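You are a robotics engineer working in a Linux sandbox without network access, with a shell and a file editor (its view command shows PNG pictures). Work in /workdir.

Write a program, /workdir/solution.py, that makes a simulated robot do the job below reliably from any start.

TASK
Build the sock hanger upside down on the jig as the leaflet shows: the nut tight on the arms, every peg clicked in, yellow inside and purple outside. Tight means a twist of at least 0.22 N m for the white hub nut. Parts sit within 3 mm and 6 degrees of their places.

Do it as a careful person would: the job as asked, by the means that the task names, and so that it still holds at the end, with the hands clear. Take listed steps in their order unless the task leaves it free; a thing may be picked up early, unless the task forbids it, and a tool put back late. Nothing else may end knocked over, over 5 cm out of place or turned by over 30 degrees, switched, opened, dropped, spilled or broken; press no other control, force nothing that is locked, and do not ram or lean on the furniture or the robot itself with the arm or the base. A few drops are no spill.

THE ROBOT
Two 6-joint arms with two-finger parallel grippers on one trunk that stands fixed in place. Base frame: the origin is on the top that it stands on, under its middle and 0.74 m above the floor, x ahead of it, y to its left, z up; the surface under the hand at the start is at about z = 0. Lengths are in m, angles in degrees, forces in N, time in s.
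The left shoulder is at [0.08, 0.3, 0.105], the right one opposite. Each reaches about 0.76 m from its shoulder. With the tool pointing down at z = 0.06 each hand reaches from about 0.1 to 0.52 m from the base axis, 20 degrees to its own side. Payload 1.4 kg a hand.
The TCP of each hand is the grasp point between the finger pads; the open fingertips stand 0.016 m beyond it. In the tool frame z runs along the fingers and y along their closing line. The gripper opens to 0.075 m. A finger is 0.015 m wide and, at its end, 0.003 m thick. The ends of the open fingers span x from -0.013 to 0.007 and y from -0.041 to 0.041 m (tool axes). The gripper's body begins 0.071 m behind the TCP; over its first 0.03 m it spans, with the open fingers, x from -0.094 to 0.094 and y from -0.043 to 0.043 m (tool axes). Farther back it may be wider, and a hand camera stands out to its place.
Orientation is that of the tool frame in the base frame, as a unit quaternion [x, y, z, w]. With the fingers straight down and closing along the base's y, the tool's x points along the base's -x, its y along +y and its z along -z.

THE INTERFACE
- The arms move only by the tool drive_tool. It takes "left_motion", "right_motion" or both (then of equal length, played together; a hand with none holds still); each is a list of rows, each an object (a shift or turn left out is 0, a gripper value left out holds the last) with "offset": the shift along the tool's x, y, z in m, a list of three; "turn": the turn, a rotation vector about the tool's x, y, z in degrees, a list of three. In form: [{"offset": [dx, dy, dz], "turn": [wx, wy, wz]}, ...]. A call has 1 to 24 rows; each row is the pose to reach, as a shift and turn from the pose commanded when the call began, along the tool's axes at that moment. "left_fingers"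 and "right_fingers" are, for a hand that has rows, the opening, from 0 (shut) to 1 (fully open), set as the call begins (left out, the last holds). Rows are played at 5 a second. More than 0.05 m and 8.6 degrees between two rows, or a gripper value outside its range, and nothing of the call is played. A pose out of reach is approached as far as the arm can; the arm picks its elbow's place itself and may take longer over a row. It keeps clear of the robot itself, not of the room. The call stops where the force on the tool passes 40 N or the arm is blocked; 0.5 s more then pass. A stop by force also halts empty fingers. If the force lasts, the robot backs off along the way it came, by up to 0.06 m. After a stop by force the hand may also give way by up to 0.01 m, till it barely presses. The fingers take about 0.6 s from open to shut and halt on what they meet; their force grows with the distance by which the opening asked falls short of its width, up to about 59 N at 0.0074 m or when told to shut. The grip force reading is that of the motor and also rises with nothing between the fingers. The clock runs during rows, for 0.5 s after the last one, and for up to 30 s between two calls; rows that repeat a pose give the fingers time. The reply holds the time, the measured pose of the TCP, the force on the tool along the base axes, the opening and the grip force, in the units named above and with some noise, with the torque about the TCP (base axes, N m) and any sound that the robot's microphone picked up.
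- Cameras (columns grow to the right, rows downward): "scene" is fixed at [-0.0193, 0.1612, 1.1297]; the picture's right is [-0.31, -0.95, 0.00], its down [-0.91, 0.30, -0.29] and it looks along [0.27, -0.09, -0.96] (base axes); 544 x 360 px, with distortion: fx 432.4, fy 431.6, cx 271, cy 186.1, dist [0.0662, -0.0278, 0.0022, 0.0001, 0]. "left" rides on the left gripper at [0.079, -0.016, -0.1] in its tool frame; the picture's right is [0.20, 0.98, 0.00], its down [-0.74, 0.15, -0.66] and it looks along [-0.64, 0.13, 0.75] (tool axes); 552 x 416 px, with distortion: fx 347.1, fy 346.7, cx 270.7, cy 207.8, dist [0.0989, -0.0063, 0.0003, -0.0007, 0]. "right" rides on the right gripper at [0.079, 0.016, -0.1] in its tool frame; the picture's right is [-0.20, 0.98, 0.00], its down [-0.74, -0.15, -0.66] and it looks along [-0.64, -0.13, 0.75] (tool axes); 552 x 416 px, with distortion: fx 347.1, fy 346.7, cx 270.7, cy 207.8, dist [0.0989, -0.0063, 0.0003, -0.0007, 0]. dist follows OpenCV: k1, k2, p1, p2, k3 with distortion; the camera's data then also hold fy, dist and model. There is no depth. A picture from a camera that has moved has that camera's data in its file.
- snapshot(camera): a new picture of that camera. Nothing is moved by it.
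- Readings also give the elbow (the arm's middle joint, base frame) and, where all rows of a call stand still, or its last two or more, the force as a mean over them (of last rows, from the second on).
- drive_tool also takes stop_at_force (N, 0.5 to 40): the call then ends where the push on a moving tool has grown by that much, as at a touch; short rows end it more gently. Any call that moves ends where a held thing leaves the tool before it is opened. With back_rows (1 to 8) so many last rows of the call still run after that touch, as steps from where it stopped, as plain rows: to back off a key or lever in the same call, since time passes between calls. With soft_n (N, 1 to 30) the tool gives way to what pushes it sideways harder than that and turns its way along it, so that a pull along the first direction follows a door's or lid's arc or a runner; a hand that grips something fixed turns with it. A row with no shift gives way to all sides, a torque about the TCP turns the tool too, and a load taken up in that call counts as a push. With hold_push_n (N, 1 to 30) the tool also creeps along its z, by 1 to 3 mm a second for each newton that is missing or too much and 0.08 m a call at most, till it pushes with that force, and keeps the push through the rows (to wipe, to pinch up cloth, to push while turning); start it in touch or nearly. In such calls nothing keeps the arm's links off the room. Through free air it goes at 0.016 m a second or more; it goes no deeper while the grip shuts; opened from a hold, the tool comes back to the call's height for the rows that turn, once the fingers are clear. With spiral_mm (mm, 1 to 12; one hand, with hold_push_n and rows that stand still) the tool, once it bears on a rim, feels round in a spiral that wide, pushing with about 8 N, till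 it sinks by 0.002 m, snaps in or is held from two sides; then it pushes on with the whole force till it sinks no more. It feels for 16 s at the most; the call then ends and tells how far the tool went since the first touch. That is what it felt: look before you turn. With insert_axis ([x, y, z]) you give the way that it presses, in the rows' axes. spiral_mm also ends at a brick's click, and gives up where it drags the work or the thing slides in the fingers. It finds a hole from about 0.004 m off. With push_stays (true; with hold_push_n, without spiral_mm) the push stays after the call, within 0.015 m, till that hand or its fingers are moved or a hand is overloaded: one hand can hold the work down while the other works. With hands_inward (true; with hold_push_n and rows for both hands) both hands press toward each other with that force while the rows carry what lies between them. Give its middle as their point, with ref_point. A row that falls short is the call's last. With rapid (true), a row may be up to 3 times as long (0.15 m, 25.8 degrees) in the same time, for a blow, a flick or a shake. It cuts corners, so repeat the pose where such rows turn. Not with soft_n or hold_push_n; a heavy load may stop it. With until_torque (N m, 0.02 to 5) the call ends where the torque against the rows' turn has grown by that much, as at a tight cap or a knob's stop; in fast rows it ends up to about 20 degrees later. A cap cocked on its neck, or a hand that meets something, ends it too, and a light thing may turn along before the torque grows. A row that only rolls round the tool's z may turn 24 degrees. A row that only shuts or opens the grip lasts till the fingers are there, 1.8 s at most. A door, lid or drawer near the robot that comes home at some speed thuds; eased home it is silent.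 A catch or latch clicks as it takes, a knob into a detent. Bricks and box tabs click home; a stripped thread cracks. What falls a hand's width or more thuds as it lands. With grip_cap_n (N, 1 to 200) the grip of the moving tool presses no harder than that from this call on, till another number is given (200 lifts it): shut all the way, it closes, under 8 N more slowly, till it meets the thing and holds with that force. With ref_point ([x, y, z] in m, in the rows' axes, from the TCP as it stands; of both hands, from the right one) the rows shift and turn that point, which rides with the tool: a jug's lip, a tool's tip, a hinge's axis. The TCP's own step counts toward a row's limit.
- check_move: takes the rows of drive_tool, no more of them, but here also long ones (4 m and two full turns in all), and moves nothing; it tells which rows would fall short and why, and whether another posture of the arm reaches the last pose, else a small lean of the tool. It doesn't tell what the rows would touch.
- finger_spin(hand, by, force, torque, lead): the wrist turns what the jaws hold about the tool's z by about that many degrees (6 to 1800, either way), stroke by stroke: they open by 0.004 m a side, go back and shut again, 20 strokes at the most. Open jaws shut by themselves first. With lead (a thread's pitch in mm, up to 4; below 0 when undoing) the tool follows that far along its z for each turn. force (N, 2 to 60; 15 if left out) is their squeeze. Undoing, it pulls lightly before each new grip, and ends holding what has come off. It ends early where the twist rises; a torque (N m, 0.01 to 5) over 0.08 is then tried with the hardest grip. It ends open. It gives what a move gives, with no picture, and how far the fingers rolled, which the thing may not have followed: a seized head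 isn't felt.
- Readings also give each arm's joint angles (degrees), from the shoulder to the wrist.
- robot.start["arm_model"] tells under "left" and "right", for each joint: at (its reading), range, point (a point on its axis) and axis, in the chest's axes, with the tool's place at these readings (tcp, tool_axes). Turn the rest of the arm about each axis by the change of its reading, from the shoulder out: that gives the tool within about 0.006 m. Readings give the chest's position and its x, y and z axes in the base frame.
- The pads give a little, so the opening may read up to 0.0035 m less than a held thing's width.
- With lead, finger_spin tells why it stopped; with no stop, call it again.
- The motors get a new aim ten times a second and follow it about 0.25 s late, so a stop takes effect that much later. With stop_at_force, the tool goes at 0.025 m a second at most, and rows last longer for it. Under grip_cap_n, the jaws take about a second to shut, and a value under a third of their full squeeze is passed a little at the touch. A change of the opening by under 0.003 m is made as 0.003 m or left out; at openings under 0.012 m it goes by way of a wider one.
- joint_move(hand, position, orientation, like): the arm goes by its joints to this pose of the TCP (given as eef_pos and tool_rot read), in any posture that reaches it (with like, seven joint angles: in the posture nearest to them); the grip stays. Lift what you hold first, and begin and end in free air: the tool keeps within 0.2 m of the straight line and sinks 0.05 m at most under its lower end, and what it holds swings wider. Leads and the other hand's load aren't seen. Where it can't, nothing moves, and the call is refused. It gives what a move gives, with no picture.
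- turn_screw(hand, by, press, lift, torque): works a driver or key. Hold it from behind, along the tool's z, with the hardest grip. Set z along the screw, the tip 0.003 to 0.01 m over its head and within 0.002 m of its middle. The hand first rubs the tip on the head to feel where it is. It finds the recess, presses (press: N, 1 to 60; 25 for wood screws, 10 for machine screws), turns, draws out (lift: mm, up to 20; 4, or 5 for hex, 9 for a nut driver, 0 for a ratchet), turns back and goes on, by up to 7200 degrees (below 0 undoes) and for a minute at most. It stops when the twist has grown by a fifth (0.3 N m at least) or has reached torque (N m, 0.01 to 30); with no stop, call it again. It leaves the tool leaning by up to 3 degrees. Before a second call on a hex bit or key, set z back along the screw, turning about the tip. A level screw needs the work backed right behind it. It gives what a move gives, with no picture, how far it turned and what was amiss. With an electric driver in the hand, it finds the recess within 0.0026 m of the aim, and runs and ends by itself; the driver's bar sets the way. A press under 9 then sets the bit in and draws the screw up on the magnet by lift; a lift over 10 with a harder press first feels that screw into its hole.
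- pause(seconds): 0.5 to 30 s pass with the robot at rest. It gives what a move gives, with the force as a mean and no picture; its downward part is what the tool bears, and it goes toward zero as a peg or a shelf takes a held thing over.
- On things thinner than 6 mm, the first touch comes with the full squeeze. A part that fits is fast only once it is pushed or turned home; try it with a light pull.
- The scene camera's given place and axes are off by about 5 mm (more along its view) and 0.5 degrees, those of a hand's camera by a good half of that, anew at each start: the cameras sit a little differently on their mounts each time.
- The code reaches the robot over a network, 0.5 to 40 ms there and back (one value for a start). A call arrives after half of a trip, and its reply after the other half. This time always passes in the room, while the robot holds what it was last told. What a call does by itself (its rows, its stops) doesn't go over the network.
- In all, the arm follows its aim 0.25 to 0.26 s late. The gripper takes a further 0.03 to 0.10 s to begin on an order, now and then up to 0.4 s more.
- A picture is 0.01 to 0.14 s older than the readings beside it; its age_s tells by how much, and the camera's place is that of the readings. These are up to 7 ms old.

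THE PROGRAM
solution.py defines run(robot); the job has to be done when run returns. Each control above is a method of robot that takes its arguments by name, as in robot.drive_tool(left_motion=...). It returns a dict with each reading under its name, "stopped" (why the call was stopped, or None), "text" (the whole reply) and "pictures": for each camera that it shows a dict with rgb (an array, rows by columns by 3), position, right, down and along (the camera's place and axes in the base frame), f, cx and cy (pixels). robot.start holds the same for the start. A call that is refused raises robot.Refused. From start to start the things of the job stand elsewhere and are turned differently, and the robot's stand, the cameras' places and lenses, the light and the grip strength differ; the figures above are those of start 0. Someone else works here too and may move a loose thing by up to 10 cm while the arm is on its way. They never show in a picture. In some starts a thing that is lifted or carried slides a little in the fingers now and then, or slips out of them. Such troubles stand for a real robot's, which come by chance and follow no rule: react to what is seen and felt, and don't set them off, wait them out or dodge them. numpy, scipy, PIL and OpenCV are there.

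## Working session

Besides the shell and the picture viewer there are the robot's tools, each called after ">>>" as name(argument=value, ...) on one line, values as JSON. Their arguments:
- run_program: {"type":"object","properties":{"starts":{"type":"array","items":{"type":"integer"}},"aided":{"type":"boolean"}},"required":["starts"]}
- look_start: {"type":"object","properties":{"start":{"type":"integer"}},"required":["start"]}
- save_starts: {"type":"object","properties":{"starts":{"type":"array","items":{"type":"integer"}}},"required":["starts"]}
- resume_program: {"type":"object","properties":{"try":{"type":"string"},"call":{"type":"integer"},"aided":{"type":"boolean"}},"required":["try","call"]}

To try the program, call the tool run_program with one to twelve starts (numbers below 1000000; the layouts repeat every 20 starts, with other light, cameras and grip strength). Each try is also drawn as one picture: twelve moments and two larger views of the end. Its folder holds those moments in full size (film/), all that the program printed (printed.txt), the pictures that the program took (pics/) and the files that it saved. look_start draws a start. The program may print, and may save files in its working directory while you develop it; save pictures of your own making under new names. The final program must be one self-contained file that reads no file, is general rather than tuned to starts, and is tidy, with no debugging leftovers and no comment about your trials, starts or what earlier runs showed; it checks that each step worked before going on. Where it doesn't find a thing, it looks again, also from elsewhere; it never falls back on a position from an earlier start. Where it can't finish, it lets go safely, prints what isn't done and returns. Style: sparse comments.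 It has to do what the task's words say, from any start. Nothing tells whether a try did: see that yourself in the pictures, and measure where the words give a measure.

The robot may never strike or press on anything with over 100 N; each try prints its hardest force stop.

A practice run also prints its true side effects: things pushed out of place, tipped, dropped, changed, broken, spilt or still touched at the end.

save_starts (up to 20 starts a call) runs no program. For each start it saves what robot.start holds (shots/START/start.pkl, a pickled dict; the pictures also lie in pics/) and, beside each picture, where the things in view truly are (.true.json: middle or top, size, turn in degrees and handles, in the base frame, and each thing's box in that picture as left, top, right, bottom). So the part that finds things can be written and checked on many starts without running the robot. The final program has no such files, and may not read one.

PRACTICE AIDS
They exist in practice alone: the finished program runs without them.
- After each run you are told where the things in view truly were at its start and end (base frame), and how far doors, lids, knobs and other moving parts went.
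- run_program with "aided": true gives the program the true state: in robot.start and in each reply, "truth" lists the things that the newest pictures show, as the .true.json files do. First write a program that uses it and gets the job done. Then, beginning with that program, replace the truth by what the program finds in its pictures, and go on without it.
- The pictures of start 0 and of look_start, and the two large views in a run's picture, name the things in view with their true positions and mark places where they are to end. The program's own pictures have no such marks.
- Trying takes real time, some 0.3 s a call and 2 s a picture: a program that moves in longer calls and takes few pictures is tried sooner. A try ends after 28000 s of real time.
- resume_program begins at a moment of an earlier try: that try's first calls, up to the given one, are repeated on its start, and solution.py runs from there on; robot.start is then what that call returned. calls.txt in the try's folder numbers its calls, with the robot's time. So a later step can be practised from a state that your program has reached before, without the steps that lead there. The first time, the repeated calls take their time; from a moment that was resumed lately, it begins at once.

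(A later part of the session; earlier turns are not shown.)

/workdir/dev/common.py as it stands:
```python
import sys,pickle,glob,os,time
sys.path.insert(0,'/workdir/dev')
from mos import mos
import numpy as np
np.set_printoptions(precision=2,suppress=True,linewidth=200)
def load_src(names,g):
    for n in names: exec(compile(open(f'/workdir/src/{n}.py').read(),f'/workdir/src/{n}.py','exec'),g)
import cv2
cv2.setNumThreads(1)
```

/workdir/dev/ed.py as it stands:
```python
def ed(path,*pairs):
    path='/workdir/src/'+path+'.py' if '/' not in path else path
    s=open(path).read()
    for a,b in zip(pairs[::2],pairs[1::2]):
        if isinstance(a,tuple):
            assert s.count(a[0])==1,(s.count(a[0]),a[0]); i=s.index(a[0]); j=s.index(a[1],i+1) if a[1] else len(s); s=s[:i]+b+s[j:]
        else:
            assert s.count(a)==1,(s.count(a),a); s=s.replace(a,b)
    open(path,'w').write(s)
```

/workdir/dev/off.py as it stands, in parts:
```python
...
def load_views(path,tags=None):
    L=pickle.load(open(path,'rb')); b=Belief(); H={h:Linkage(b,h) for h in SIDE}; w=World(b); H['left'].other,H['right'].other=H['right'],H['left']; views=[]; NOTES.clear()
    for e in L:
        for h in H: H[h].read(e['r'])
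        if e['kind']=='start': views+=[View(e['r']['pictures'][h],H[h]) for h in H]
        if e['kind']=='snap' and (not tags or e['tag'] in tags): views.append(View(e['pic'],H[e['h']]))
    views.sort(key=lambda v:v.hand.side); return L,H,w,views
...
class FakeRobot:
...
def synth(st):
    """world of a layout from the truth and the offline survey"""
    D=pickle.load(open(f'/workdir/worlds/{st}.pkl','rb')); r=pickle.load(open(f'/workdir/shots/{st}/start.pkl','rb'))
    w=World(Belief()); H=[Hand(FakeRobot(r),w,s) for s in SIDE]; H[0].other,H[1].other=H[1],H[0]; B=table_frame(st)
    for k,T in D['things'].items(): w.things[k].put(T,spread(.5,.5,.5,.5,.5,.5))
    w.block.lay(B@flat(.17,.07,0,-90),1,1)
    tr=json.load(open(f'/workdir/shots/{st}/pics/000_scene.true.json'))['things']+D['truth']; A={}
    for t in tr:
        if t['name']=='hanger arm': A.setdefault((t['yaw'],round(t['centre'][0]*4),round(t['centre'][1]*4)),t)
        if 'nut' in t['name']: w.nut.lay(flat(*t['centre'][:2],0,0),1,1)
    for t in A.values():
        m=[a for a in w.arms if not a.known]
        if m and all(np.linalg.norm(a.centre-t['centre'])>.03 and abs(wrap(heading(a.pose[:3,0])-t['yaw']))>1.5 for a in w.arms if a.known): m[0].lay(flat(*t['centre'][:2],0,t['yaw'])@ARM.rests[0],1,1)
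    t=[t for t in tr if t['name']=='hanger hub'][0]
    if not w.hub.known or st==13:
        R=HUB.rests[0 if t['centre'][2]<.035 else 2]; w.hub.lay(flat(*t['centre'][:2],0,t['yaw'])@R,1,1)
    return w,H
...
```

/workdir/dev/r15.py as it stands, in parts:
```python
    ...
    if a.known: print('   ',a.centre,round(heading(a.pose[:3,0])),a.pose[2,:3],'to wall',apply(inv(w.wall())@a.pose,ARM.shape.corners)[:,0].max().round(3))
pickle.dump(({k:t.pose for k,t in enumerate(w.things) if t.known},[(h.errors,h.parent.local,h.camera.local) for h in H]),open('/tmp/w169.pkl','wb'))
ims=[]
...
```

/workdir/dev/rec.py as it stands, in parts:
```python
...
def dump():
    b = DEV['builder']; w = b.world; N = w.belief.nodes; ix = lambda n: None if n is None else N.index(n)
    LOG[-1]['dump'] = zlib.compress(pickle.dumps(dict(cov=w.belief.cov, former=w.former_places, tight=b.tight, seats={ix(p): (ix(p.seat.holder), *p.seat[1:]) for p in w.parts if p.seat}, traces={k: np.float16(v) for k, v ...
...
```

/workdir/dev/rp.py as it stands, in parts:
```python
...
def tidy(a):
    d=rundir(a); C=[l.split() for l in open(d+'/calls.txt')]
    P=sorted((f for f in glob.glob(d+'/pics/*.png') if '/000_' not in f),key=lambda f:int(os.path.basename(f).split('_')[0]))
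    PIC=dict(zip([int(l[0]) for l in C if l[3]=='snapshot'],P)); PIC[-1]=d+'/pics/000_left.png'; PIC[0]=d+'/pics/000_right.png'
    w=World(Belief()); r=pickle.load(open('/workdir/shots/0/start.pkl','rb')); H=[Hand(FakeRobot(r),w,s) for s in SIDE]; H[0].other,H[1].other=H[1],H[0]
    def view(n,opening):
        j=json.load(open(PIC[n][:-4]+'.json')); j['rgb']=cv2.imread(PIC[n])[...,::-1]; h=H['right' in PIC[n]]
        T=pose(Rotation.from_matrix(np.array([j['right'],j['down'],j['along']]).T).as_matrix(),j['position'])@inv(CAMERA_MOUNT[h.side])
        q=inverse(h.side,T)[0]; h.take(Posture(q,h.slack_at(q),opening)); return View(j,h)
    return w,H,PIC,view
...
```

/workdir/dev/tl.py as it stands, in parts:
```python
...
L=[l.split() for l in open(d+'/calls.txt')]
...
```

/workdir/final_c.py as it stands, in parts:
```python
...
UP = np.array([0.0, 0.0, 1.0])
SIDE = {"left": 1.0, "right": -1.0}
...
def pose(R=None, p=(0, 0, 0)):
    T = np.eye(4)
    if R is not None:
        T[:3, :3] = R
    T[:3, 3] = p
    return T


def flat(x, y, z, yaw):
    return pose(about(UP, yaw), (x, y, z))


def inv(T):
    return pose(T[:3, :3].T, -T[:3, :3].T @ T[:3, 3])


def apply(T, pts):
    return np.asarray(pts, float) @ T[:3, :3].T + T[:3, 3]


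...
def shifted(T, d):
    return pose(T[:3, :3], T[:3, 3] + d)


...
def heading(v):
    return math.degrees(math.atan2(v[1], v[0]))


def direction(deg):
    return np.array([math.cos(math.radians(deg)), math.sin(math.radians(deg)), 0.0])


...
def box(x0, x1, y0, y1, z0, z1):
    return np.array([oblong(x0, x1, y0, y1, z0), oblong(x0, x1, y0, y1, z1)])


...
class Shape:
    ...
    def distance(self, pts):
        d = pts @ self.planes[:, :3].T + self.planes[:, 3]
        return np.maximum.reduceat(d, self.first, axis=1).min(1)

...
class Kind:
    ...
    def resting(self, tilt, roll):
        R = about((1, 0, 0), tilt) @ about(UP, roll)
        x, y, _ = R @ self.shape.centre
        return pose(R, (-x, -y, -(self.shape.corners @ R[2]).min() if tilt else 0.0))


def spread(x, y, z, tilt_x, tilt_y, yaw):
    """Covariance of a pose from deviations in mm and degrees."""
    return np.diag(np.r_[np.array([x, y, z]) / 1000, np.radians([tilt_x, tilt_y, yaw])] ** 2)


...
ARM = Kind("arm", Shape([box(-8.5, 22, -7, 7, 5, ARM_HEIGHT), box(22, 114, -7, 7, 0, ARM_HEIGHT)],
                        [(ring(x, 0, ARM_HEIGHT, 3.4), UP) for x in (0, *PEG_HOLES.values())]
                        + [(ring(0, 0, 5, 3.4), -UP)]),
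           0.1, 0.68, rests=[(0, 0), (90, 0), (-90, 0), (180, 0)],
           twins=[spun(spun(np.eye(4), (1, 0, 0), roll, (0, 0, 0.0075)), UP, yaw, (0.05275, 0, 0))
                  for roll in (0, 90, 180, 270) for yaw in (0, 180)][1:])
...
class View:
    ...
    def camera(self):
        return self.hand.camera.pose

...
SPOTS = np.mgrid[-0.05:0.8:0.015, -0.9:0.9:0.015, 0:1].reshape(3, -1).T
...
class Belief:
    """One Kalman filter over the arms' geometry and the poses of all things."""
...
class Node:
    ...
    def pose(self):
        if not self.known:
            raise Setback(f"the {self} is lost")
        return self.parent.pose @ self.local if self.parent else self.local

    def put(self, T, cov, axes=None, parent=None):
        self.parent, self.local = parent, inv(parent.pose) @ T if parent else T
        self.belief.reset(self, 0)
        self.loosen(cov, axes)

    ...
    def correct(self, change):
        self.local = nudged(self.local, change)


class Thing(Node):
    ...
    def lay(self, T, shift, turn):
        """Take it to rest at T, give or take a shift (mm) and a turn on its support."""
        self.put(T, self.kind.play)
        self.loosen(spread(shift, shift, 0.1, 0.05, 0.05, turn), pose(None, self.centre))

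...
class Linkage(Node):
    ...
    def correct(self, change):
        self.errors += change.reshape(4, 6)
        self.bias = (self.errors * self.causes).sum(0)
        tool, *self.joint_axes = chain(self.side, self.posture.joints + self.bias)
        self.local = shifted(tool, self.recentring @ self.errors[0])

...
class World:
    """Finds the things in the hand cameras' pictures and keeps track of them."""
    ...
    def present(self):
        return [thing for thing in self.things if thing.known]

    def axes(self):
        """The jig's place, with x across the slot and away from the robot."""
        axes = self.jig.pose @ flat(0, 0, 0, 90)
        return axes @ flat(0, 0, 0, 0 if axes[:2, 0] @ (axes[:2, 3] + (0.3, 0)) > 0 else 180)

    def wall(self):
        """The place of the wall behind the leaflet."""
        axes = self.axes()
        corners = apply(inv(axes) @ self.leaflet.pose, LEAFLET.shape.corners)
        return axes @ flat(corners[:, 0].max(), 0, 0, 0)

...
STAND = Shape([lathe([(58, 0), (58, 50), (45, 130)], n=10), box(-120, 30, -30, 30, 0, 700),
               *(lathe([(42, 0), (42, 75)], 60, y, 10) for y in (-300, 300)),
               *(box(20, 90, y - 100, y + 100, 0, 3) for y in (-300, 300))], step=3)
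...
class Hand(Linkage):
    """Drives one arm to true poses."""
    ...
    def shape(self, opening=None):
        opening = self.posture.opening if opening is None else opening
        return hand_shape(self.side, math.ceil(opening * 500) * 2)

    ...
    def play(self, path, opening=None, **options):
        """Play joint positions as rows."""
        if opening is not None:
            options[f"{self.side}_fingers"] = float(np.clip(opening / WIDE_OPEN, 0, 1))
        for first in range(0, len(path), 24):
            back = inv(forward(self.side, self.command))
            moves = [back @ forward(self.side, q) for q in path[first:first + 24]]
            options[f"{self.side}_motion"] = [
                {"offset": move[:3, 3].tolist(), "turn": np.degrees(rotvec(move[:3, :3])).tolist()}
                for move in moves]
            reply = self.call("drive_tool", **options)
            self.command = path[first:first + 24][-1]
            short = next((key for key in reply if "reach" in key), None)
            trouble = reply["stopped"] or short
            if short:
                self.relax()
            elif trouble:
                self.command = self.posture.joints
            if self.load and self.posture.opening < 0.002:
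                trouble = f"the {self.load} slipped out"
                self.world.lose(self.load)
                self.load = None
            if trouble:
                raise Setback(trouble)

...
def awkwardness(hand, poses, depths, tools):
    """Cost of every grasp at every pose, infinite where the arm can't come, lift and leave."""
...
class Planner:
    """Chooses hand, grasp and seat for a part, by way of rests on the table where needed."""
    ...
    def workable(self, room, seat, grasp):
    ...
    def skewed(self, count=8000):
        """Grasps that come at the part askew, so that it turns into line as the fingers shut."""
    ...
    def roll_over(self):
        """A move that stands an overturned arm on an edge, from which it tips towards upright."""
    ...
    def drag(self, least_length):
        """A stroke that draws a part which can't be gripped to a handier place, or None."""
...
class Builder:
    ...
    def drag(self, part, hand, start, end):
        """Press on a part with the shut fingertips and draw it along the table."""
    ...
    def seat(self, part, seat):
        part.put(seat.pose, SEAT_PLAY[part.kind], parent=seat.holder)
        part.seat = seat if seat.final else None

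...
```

View /workdir/v/a.png

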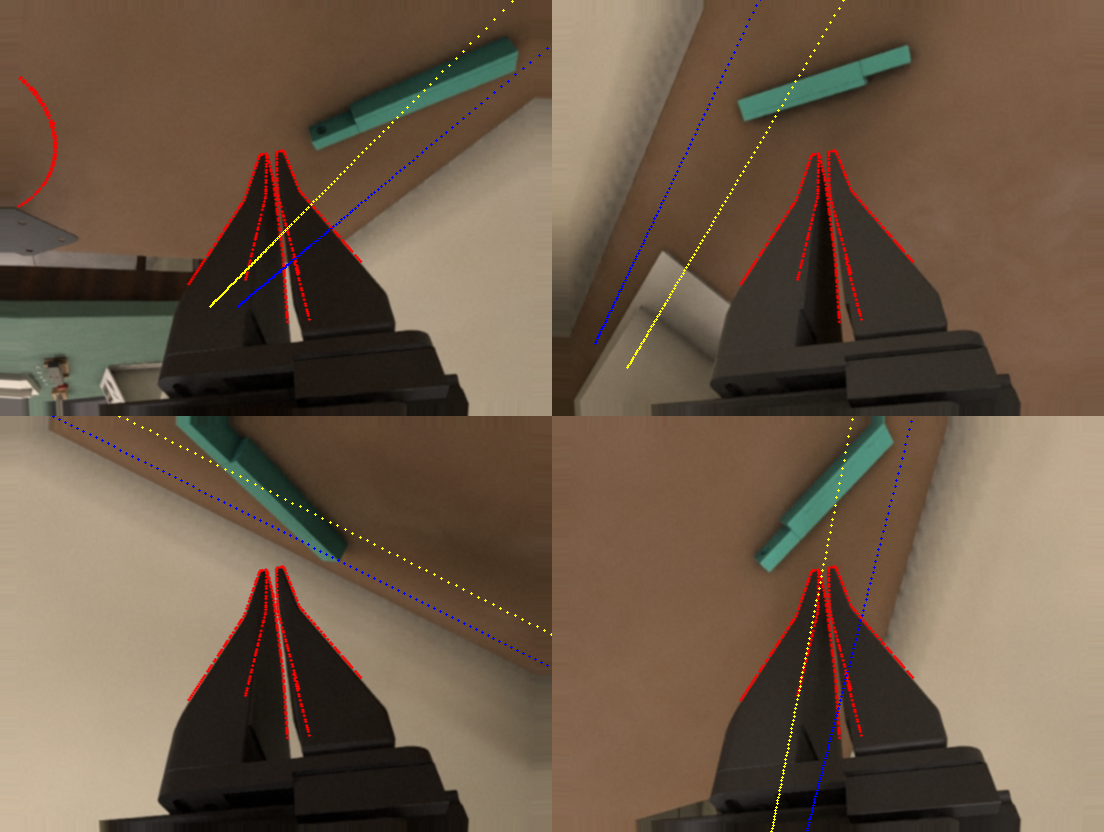

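```bash
cd /workdir/dev && grep -n "wall()" ../src/*.py; cat > r16.py <<'EOF'
from off import *
import time
np.set_printoptions(precision=3,suppress=True,linewidth=200)
P,E=pickle.load(open('/tmp/w169.pkl','rb'))
for extra in (0,0.03,0.04,0.06):
    r=pickle.load(open('/workdir/shots/0/start.pkl','rb')); w=World(Belief()); H=[Hand(FakeRobot(r),w,s) for s in SIDE]; H[0].other,H[1].other=H[1],H[0]
    for g,(er,pl,cl) in zip(H,E): g.errors=er.copy(); g.parent.local=pl; g.camera.local=cl; g.correct(np.zeros(24))
    for k,T in P.items(): w.things[k].put(T,spread(.5,.5,.5,.5,.5,.5))
    w.hub.put(w.jig.pose@flat(0,0,.07,0),spread(1,1,1,1,1,1))
    a=w.arms[5]; a.lay(flat(.392,-.353,0,6)@ARM.resting(90,0),1,1)
    W=w.wall()@flat(extra,0,0,0); w.wall=lambda:W
    p=Planner(H,a); t=time.time()
    n=sum(p.workable(p.rooms[1],p.origin,g) for g in p.grasps)
    m=p.roll_over(); print(extra,'grasps',n,'roll',m and (m.hand.side,m.cost,m.seat.pose[:3,3],m.seat.steady),round(time.time()-t,1))
    if not m: t=time.time(); d=p.drag(0); print('  drag',d and (d.start[:3,3],d.end[:3,3],d.cost),round(time.time()-t,1))
EOF
python3 r16.py
```

```text
../src/motion.py:42:            items.append((WALL, world.wall(), 0.0))
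../src/world.py:536:                mask *= apply(inv(self.wall()), view.ground(np.indices(view.size).T, 0))[..., 0] < 0
0 grasps 0 roll None 0.4
  drag None 4.2
0.03 grasps 2 roll ('right', np.float32(8.432099), array([ 0.4  , -0.254,  0.004]), False) 0.2
0.04 grasps 3 roll ('right', np.float32(7.071298), array([ 0.4  , -0.254,  0.004]), False) 0.2
0.06 grasps 6 roll ('right', np.float32(6.4323006), array([ 0.426, -0.263,  0.004]), False) 0.2
```

```bash
cd /workdir/dev && cat > r17.py <<'EOF'
from off import *
np.set_printoptions(precision=3,suppress=True,linewidth=200)
ims=[]
for st in range(20):
    w,H=synth(st); r=pickle.load(open(f'/workdir/shots/{st}/start.pkl','rb')); p=r['pictures']['scene']
    C=pose(np.array([p['right'],p['down'],p['along']]).T,p['position'])
    K=np.array([[p['f'],0,p['cx']],[0,p.get('fy',p['f']),p['cy']],[0,0,1]])
    A=w.axes(); xs=np.arange(.55,.15,-.002); ys=np.arange(.6,-.6,-.004)
    G=np.stack(np.broadcast_arrays(xs[:,None],ys[None],0),-1); c=apply(inv(C)@A,G.reshape(-1,3))
    uv=cv2.projectPoints(c,np.zeros(3),np.zeros(3),K,np.array(p['dist'],float))[0].reshape(len(xs),len(ys),2).astype('f4')
    im=cv2.remap(np.asarray(p['rgb'])[...,::-1].copy(),uv[...,0],uv[...,1],cv2.INTER_LINEAR)
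    d=(inv(A)@w.wall())[0,3]; row=int((.55-d)/.002); im[row,::4]=(0,0,255)
    cv2.putText(im,f'{st} {d:.3f}',(3,190),0,.5,(0,255,255),1); ims.append(im)
mos(ims,'/workdir/v/a.png',5)
EOF
python3 r17.py
```

```text
(no output)
```

View /workdir/v/a.png

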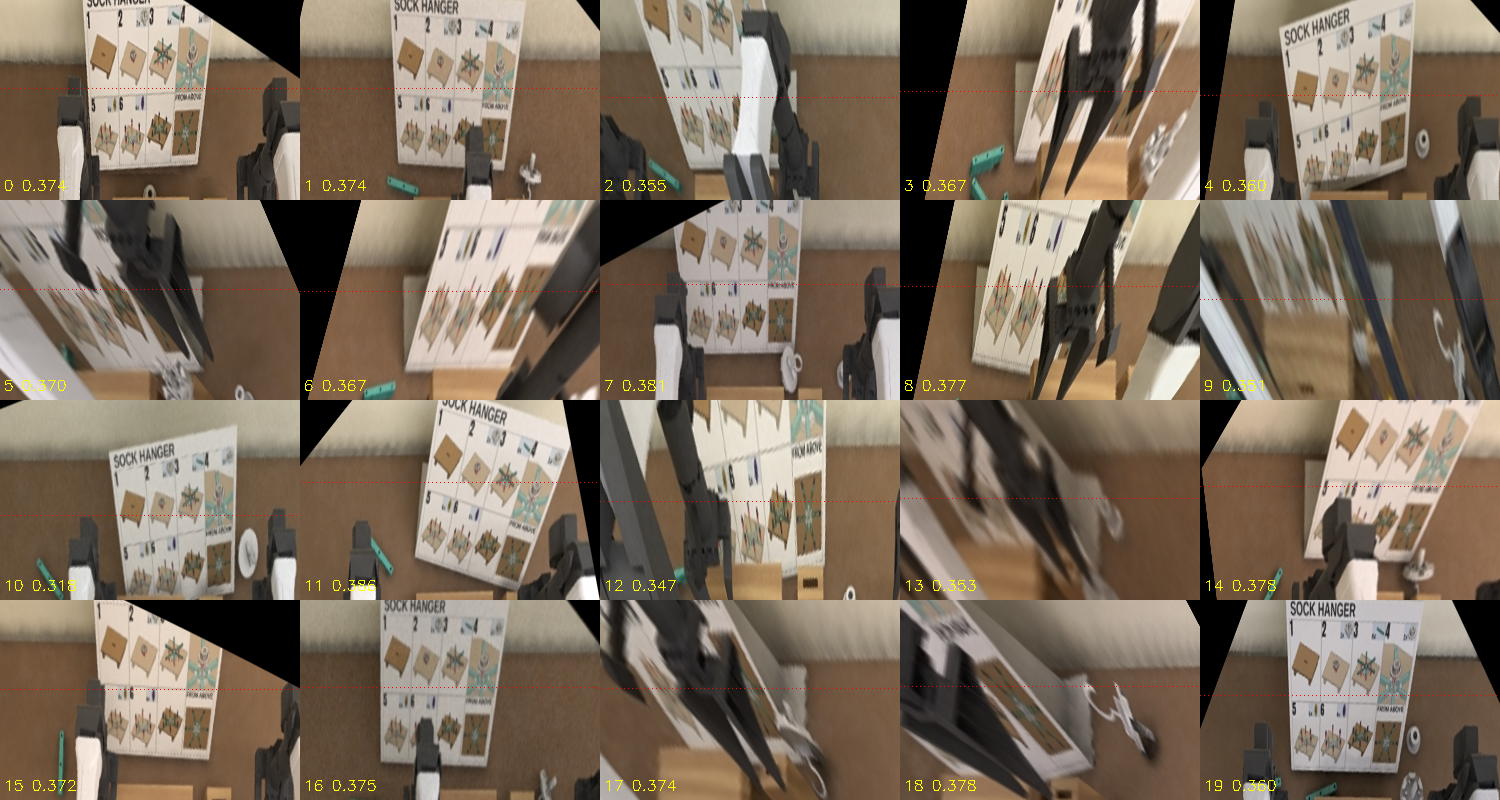

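```bash
cd /workdir/dev && cat > e22.py <<'EOF'
from ed import ed
ed('models','box(4, 150, -210, 210, 0, 1)','box(4, 192, -210, 210, 0, 1)')
ed('plan','''        level = (SPOTS''','''        near &= apply(inv(world.wall()), SPOTS)[:, 0] < -0.18
        level = (SPOTS''')
EOF
python3 e22.py && sed -i 's/for extra in (0,0.03,0.04,0.06)/for extra in (0,)/' r16.py && python3 r16.py; ls; python3 tl.py 049:175 1 1177 | tr '[' '\n' | awk 'NF>12' | tail -45
```

```text
0 grasps 3 roll ('right', np.float32(8.396109), array([ 0.307, -0.233,  0.004]), False) 0.2
c1.py
c10.py
c11.py
c12.py
c13.py
c2.py
c3.py
c4.py
c5.py
c6.py
c7.py
c8.py
c9.py
c_.py
cams.pkl
common.py
e1.py
e10.py
e11.py
e20.py
e21.py
e22.py
e9.py
e_.py
ed.py
final.sh
fingers.pkl
fs.py
g1.py
g2.py
g3.py
g4.py
g5.py
g6.py
g7.py
geo.py
h1.py
h2.py
h3.py
hd.py
hl.sh
hubdrill.sh
hubposes.pkl
hv.py
id1.py
id2.py
id3.py
id4.py
id5.py
id6.py
id7.py
ih.py
k1.py
k2.py
k3.py
k4.py
k5.py
kin_old.py
lint.py
mem.py
mk.sh
mos.py
n1.py
off.py
p1.py
p2.py
p3.py
p4.py
p5.py
par.json
par.sh
pk.py
plan_sidepush.py
pv.py
r1.py
r10.py
r11.py
r12.py
r13.py
r14.py
r15.py
r16.py
r17.py
r2.py
r3.py
r4.py
r5.py
r6.py
r7.py
r8.py
r9.py
rec.py
res.py
rp.py
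s1.py
s2.py
s3.py
s4.py
s5.py
shape_old.py
sum.py
sum.sh
sv.py
t1.py
t2.py
t3.py
t4.py
t5.py
task_v1.py
tl.py
tq.py
tr.sh
two.sh
u1.py
u2.py
w1.py
x1.py
x2.py
x3.py
x4.py
x5.py
x6.py
x7.py
x8.py
x9.py
x_arms.py
x_guard.py
x_hub.py
x_relax.py
x_roll.py
xlib.py
573 l 338,99,110] 1.1 2.7 1.6 0.9 0.9 0.9 1.0 0.9 1.0 0.9 0.9 1.0 0.9 0.9 0.9 1.0 0.9 0.9 1.0 0.9 1.1 1.6 J 
1032 l 437,41,139] 1.6 2.7 2.3 1.0 0.9 0.9 0.9 1.0 1.1 1.7 1.1 J 1.9 3.6 J 
1054 l 222,43,142] 1.7 2.7 2.3 0.9 1.0 0.9 0.9 0.9 1.0 0.9 1.7 1.2 J 2.0 1.7 J 
1077 l 334,225,139] 1.6 2.7 2.4 0.9 0.9 1.1 1.8 1.0 J 1.9 1.5 J 
1098 r 340,-27,146] 1.6 2.8 2.3 0.9 1.0 0.9 0.9 1.2 1.7 1.2 J 1.7 3.6 J 
1122 l 435,39,140] 1.7 2.7 2.4 0.9 0.9 0.9 1.2 1.7 1.1 J 1.7 1.4 J 
1142 l 334,225,139] 1.6 2.8 2.3 0.9 1.0 0.9 1.1 1.8 1.1 J 1.9 4.2 J 
```

```bash
cd /workdir/dev && cat > r18.py <<'EOF'
import pickle,glob,numpy as np,sys
for d in sorted(glob.glob('/workdir/runs/0[234]*_start*/log.pkl')):
    if d.split('/')[3][:3] not in ('028','029','033','041','048'): continue
    try: L=pickle.load(open(d,'rb'))
    except Exception as e: print(d,e); continue
    for k,e in enumerate(L):
        r=e.get('r') or {}
        if r.get('stopped') and 'orce' in str(r['stopped']):
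            side='left' if 'left_motion' in e['kw'] else 'right'
            print(d.split('/')[3],k,r['stopped'][:90])
            for j in range(k-7,k+4):
                x=L[j]; q=x.get('r',{})
                if side+'_eef_pos' in q: print('   ',j,x['call'],len(x['kw'].get(side+'_motion',[])),np.round(q[side+'_eef_pos'],4),q[side+'_ft_force'],q.get('heard'))
EOF
python3 r18.py; python3 tl.py 049:175 590 1010 | sed 's/\[[0-9]* [lr] [-0-9,]*\]/&\n/g' | awk 'NF>9' 
```

```text
033_start84 835 stopped in row 3 (right hand): the force on the tool passed its limit at 40 N (the reading
    828 drive_tool 11 [ 0.4965 -0.0153  0.1393] [-2.3, -0.8, 0.3] None
    829 drive_tool 6 [ 0.4973 -0.0148  0.1324] [2.6, 1.7, 3.0] None
    830 drive_tool 10 [ 0.497  -0.0143  0.1314] [3.4, 0.9, 5.2] None
    832 drive_tool 3 [ 0.4976 -0.015   0.129 ] [1.0, 1.1, 8.4] None
    833 drive_tool 3 [ 0.4963 -0.0142  0.1262] [-4.6, -1.9, 9.4] None
    834 drive_tool 3 [ 0.4954 -0.0145  0.1243] [2.3, 0.3, 17.0] None
    835 drive_tool 3 [ 0.4988 -0.0098  0.1257] [4.1, 2.6, 2.5] snap
    836 drive_tool 2 [ 0.4947 -0.0147  0.1193] [-2.8, -0.9, -1.2] None
    837 drive_tool 6 [ 0.4857 -0.034   0.1356] [0.4, 0.4, -0.7] None
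 0.9 0.9 1.0 0.9 1.1 1.6 J [597 l 339,98,108]
 1.3 1.3 1.1 1.1 2.4 J J 1.1 1.8 [632 r 343,12,154]
 1.3 1.1 1.1 1.2 2.3 1.1 1.8 [669 l 394,128,145]
 5.7 0.8 J 0.9 6.2 2.8 J [708 l 210,-139,89]
 1.3 1.2 1.1 2.4 J J 1.1 1.8 [767 r 259,58,156]
 1.3 1.1 1.1 1.2 2.3 1.1 1.8 [844 l 438,153,150]
 1.4 1.2 1.1 1.1 2.4 1.1 1.7 [878 r 329,-19,153]
 5.7 0.9 J 0.7 5.6 1.9 J [886 l 317,-121,90]
 1.3 1.1 1.2 1.1 2.3 1.2 1.7 [971 r 224,38,156]
 5.8 0.7 J 1.0 5.5 2.7 J [979 l 259,-138,86]
```

```bash
cd /workdir/dev; cat > m0.py <<'EOF'
# mover events from aided logs
import pickle,glob,numpy as np
for d in sorted(glob.glob('/workdir/runs/0*_start*/log.pkl')):
    if d.split('/')[3][:3] not in ('030','031','032','041','048','039'): continue
    L=pickle.load(open(d,'rb')); out=[]
    for k,e in enumerate(L):
        for n in e.get('notes',[]):
            if n[0]=='gone' and 'peg' not in str(n[1]): out.append((k,str(n[1])))
    print(d.split('/')[3],len(L),out)
EOF
sed -n 1,80p rec.py; cat sum.py | head -30; cat x_arms.py
```

```text
# ---- DEV recorder
import pickle, time, sys, traceback, zlib
np.set_printoptions(precision=2, suppress=True, linewidth=200)
LOG = []; TXT = []; DEV = {}
def say(*a):
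    TXT.append(f"[{len(LOG)-1}] " + ' '.join(str(x) if not isinstance(x, float) else f'{x:.4g}' for x in a))
def note(kind, *a):
    if kind == 'fit':
        v, t, fit, share, doubt, x = a
        DEV.setdefault('fits', []).append(f"{str(t)[:3]}{'*' if t is getattr(v.hand,'load',0) else ''} {fit.score*100:.0f} s{share*100:.0f} r{doubt:.0f} x{x:.0f}")
    elif kind == 'play':
        h, trouble = a; r = h.reply; s = h.side
        LOG[-1]['cmd'] = h.command; LOG[-1]['q'] = h.posture.joints
        extra = {k: v for k, v in r.items() if not k.startswith(('left_', 'right_', 'chest')) and 'joints allow' not in k and k not in ('clock', 'text', 'pictures', 'stopped', 'truth')}
        say('  ', s[0], r['clock'], 'tcp', h.pose[:3, 3] * 1e3, 'lag', (forward(s, h.command)[:3, 3] - r[s + '_eef_pos']) * 1e3, 'F', r.get(s + '_mean force', r[s + '_ft_force']), 'M', r[s + '_moment'], 'w', r[s + '_gripper_width'], r[s + '_grip_force'], trouble or '', extra or '')
    elif kind == 'look':
        v = a[0]; w = v.hand.world; b = inv(v.camera)
        LOG[-1]['state'] = dict(cam=v.camera, tool=v.hand.pose, opening=v.posture.opening, things={k: t.pose for k, t in enumerate(w.things) if t.known}, hands=[(h.errors.copy(), h.parent.local, h.camera.local) for h in sorted((v.hand, v.hand.other), key=lambda h: h.side)])
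        f = DEV.pop('fits', []); pg = [x for x in f if x[:4] in ('yel ', 'pur ')]; ok = [x for x in pg if int(x.split()[1]) > 60 and int(x.split('x')[-1]) < 20]
        say('  look', '|'.join(x for x in f if x not in ok)[-420:], f'+{len(ok)}pegs')
    elif kind == 'move':
        dump(); p, m = a
        if DROPS and m.hand.load and DEV.setdefault('drops', 0) < 4 and DEV['rng'].random() < DROPS[p.kind.name]: DEV['drops'] += 1; DEV['drop'] = m.hand.side
        say('PUT ' if m.hand.load else 'PICK', p, p.centre, m.hand.side, 'cost', float(m.cost), 'w', m.grasp.width, 'at', apply(m.grasp.tool, PAD) * 1e3, 'lean', round(angle((p.pose @ m.grasp.tool)[:3, 2], -UP)), round(angle((m.seat.pose @ m.grasp.tool)[:3, 2], -UP)), 'to', m.seat.pose[:3, 3], 'tilt', round(angle(p.pose[:3, 2], UP)), round(angle(m.seat.pose[:3, 2], UP)), m.seat.final, 'cpu', round(time.process_time()))
    elif kind == 'drag':
        dump(); say('DRAG', *a)
    elif kind == 'mark':
        dump(); say('MARK')
    elif kind == 'settle':
        TXT[-1] += f' settle {a[0]}'
    elif kind == 'setback':
        dump(); say('SETBACK', a[0], [f.name for f in traceback.extract_tb(a[0].__traceback__)][1:])
    elif kind == 'found':
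        say('  found', a[1], a[1].centre)
    else:
        say(kind, *a)
ATTRS = 'local errors posture command exact clearest share last_place'.split()
def dump():
    b = DEV['builder']; w = b.world; N = w.belief.nodes; ix = lambda n: None if n is None else N.index(n)
    LOG[-1]['dump'] = zlib.compress(pickle.dumps(dict(cov=w.belief.cov, former=w.former_places, tight=b.tight, seats={ix(p): (ix(p.seat.holder), *p.seat[1:]) for p in w.parts if p.seat}, traces={k: np.float16(v) for k, v in w.traces.items()}, nodes=[({a: tuple(getattr(n, a)) if a == 'posture' else getattr(n, a) for a in ATTRS if hasattr(n, a)}, ix(n.parent), ix(getattr(n, 'load', None))) for n in N])))
def undump(b, blob):
    D = pickle.loads(zlib.decompress(blob)); w = b.world; N = w.belief.nodes; w.former_places = D['former']; w.traces = {k: np.float64(v) for k, v in D['traces'].items()}
    for n, (A, p, l) in zip(N, D['nodes']):
        for a, v in A.items(): setattr(n, a, Posture(*v) if a == 'posture' else v)
        n.parent = None if p is None else N[p]
        if l is not None: n.load = N[l]
    for h in b.hands: h.take(h.posture)
    b.tight = D.get('tight')
    for k, s in D.get('seats', {}).items(): N[k].seat = Seat(N[s[0]], *s[1:])
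    w.belief.cov = D['cov']
RESUME = None
CAP = 4000
DROPS = None
if RESUME:
    Lookout.survey = lambda s: undump(DEV['builder'], __import__('base64').b64decode(RESUME[min(RESUME, key=lambda c: abs(c - LOG[0]['r']['clock']))])); Lookout.calibrate = lambda s: None
class Rec:
    def __init__(s, robot):
        s.robot = robot; s.start = robot.pause(seconds=.5) if RESUME else robot.start; s.Refused = robot.Refused
        DEV['rng'] = np.random.default_rng(int(abs(sum(s.start['left_eef_pos']) * 1e4)))
        LOG.append(dict(call='start', r=s.pack(s.start)))
    def pack(s, r):
        r = dict(r); r['pictures'] = {k: dict(p, rgb=cv2.imencode('.png', p['rgb'])[1]) for k, p in (r.get('pictures') or {}).items()}
        return r
    def __getattr__(s, name):
        def f(**kw):
            side = DEV.get('drop')
            if side and side + '_motion' in kw:
                del DEV['drop']; rows = kw[side + '_motion']; n = DEV['rng'].integers(1, len(rows) + 1); still = [{}] * 2
                s.robot.drive_tool(**{side + '_motion': rows[:n]}); w = DEV['builder'].hands[side == 'right'].posture.opening
                s.robot.drive_tool(**{side + '_motion': still, side + '_fingers': min(1, (w + .012) / .075)})
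                r = s.robot.drive_tool(**{side + '_motion': still * 2, side + '_fingers': 0.}); r['stopped'] = 'DROP'; LOG.append(dict(call=name, kw=kw, r=s.pack(r))); say('DROPPED', n, len(rows), r[side + '_eef_pos'], r[side + '_gripper_width']); return r
            try: r = getattr(s.robot, name)(**kw)
            except s.Refused as e:
                LOG.append(dict(call=name, kw=kw, refused=str(e))); say('REFUSED', e); raise
            LOG.append(dict(call=name, kw=kw, r=s.pack(r)))
            if r.get('clock', 0) > LOG[0]['r']['clock'] + CAP or time.process_time() > 900: raise KeyboardInterrupt('dev cap')
            if len(LOG) % 20 == 0: open('trace.txt', 'w').write('\n'.join(TXT) + '\n')
            return r
import re,sys,glob,itertools
for s in sys.argv[1:]:
    d=sorted(glob.glob(f'/workdir/runs/*_start{s}'))[-1]; out=[]
    for l in open(d+'/trace.txt'):
        m=re.match(r'\[(\d+)\] +((DROPPED|SETBACK|stale|slip|touch|gone|DRAG \(|tight|search|REFUSED|doubled|found).*)',l)
        if not m or m[3]=='found' and int(m[1])<112: continue
        t=re.sub(r'np.float\d+|the | lies otherwise than thought| \[.install.*|array','',m[2]); t=re.sub(r'(search [a-z ]+) \[.*',r'\1',t); t=re.sub(r'0(\.\d\d\d?)\d*',r'\1',t); t=re.sub(' +',' ',t).replace('yellow peg','yel').replace('purple peg','pur').replace("can't be reached",'NR').replace('SETBACK','!')
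        out.append((m[1],t[:60]))
    print('==',s,'; '.join(f"{g[0][0]} {k}"+(f' x{len(g)}' if len(g)>1 else '') for k,g in ((k,list(g)) for k,g in itertools.groupby(out,lambda o:o[1])))[:1500])

_fill = Builder.fill
def fill(self, parts, places):
    if parts[0].kind is NUT: raise Setback('dev: arms done')
    _fill(self, parts, places)
Builder.fill = fill
```

```bash
cd /workdir/dev && cat > m1.py <<'EOF'
# mover stress: is there a grasp or drag after a random shift?
from off import *
import time
np.set_printoptions(precision=3,suppress=True,linewidth=200)
half=int(sys.argv[1]); N=int(sys.argv[2]); rng=np.random.default_rng(half+10); tot=dict(plain=0,skew=0,drag=0,none=0); bad=[]
for st in range(half%2,20,2):
    w,H=synth(st); hub0=w.hub.pose
    for part in [w.hub,w.nut,*w.arms]:
        if not part.known or part is w.hub and part.pose[2,2]>.9: continue
        if part is not w.hub: w.hub.put(w.jig.pose@flat(0,0,.07,0),spread(1,1,1,1,1,1))
        T0=part.pose
        for k in range(N):
            for _ in range(50):
                T=shifted(T0,rng.uniform(.05,.1)*direction(rng.uniform(0,360))); pts=apply(T,part.kind.shape.probes)
                if apply(inv(w.axes()),pts)[:,0].max()<.425 and STAND.distance(pts).min()>.003 and all(t.kind.shape.distance(apply(inv(t.pose),pts*(1,1,0)+z*UP)).min()>.008 for t in w.present() if t is not part for z in (0.001,.01,.06)): break
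            else: continue
            part.lay(T,1,1); p=Planner(H,part); res=None; t=time.time()
            for hand,room in zip(p.hands,p.rooms):
                c=awkwardness(hand,[T],[0],[g.tool for g in p.grasps])[0]
                if any(p.workable(room,p.origin,p.grasps[j]) for j in np.argsort(c)[:np.isfinite(c).sum()]): res='plain'; break
            if not res: res='skew' if p.skewed() else 'drag' if p.drag(0) else 'none'
            tot[res]+=1
            if res in('none',): print(st,part,res,part.centre,round(heading(T[:3,0])),'jig frame',apply(inv(w.axes()),part.centre)[:2],round(time.time()-t),flush=True); bad.append((st,w.things.index(part),T))
            part.lay(T0,1,1)
print(tot); pickle.dump(bad,open(f'/tmp/bad{half}.pkl','wb'))
EOF
(OMP_NUM_THREADS=1 timeout 560 python3 m1.py 0 4 > /tmp/m1a.txt 2>&1 & OMP_NUM_THREADS=1 timeout 560 python3 m1.py 1 4 > /tmp/m1b.txt 2>&1; wait); cat /tmp/m1a.txt /tmp/m1b.txt
```

```text
6 arm none [0.843 0.243 0.007] -128 jig frame [0.229 0.317] 2
{'plain': 274, 'skew': 26, 'drag': 14, 'none': 1}
{'plain': 270, 'skew': 25, 'drag': 12, 'none': 0}
```

```bash
cd /workdir && bash dev/mk.sh src/task.py dev/x_arms.py && sed -i 's/^CAP = 4000/CAP = 1700/' solution.py; df -h /workdir | tail -1; du -sh runs
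```

```text
/dev/vda        252G   16G   66G  19% /
14G	runs
```

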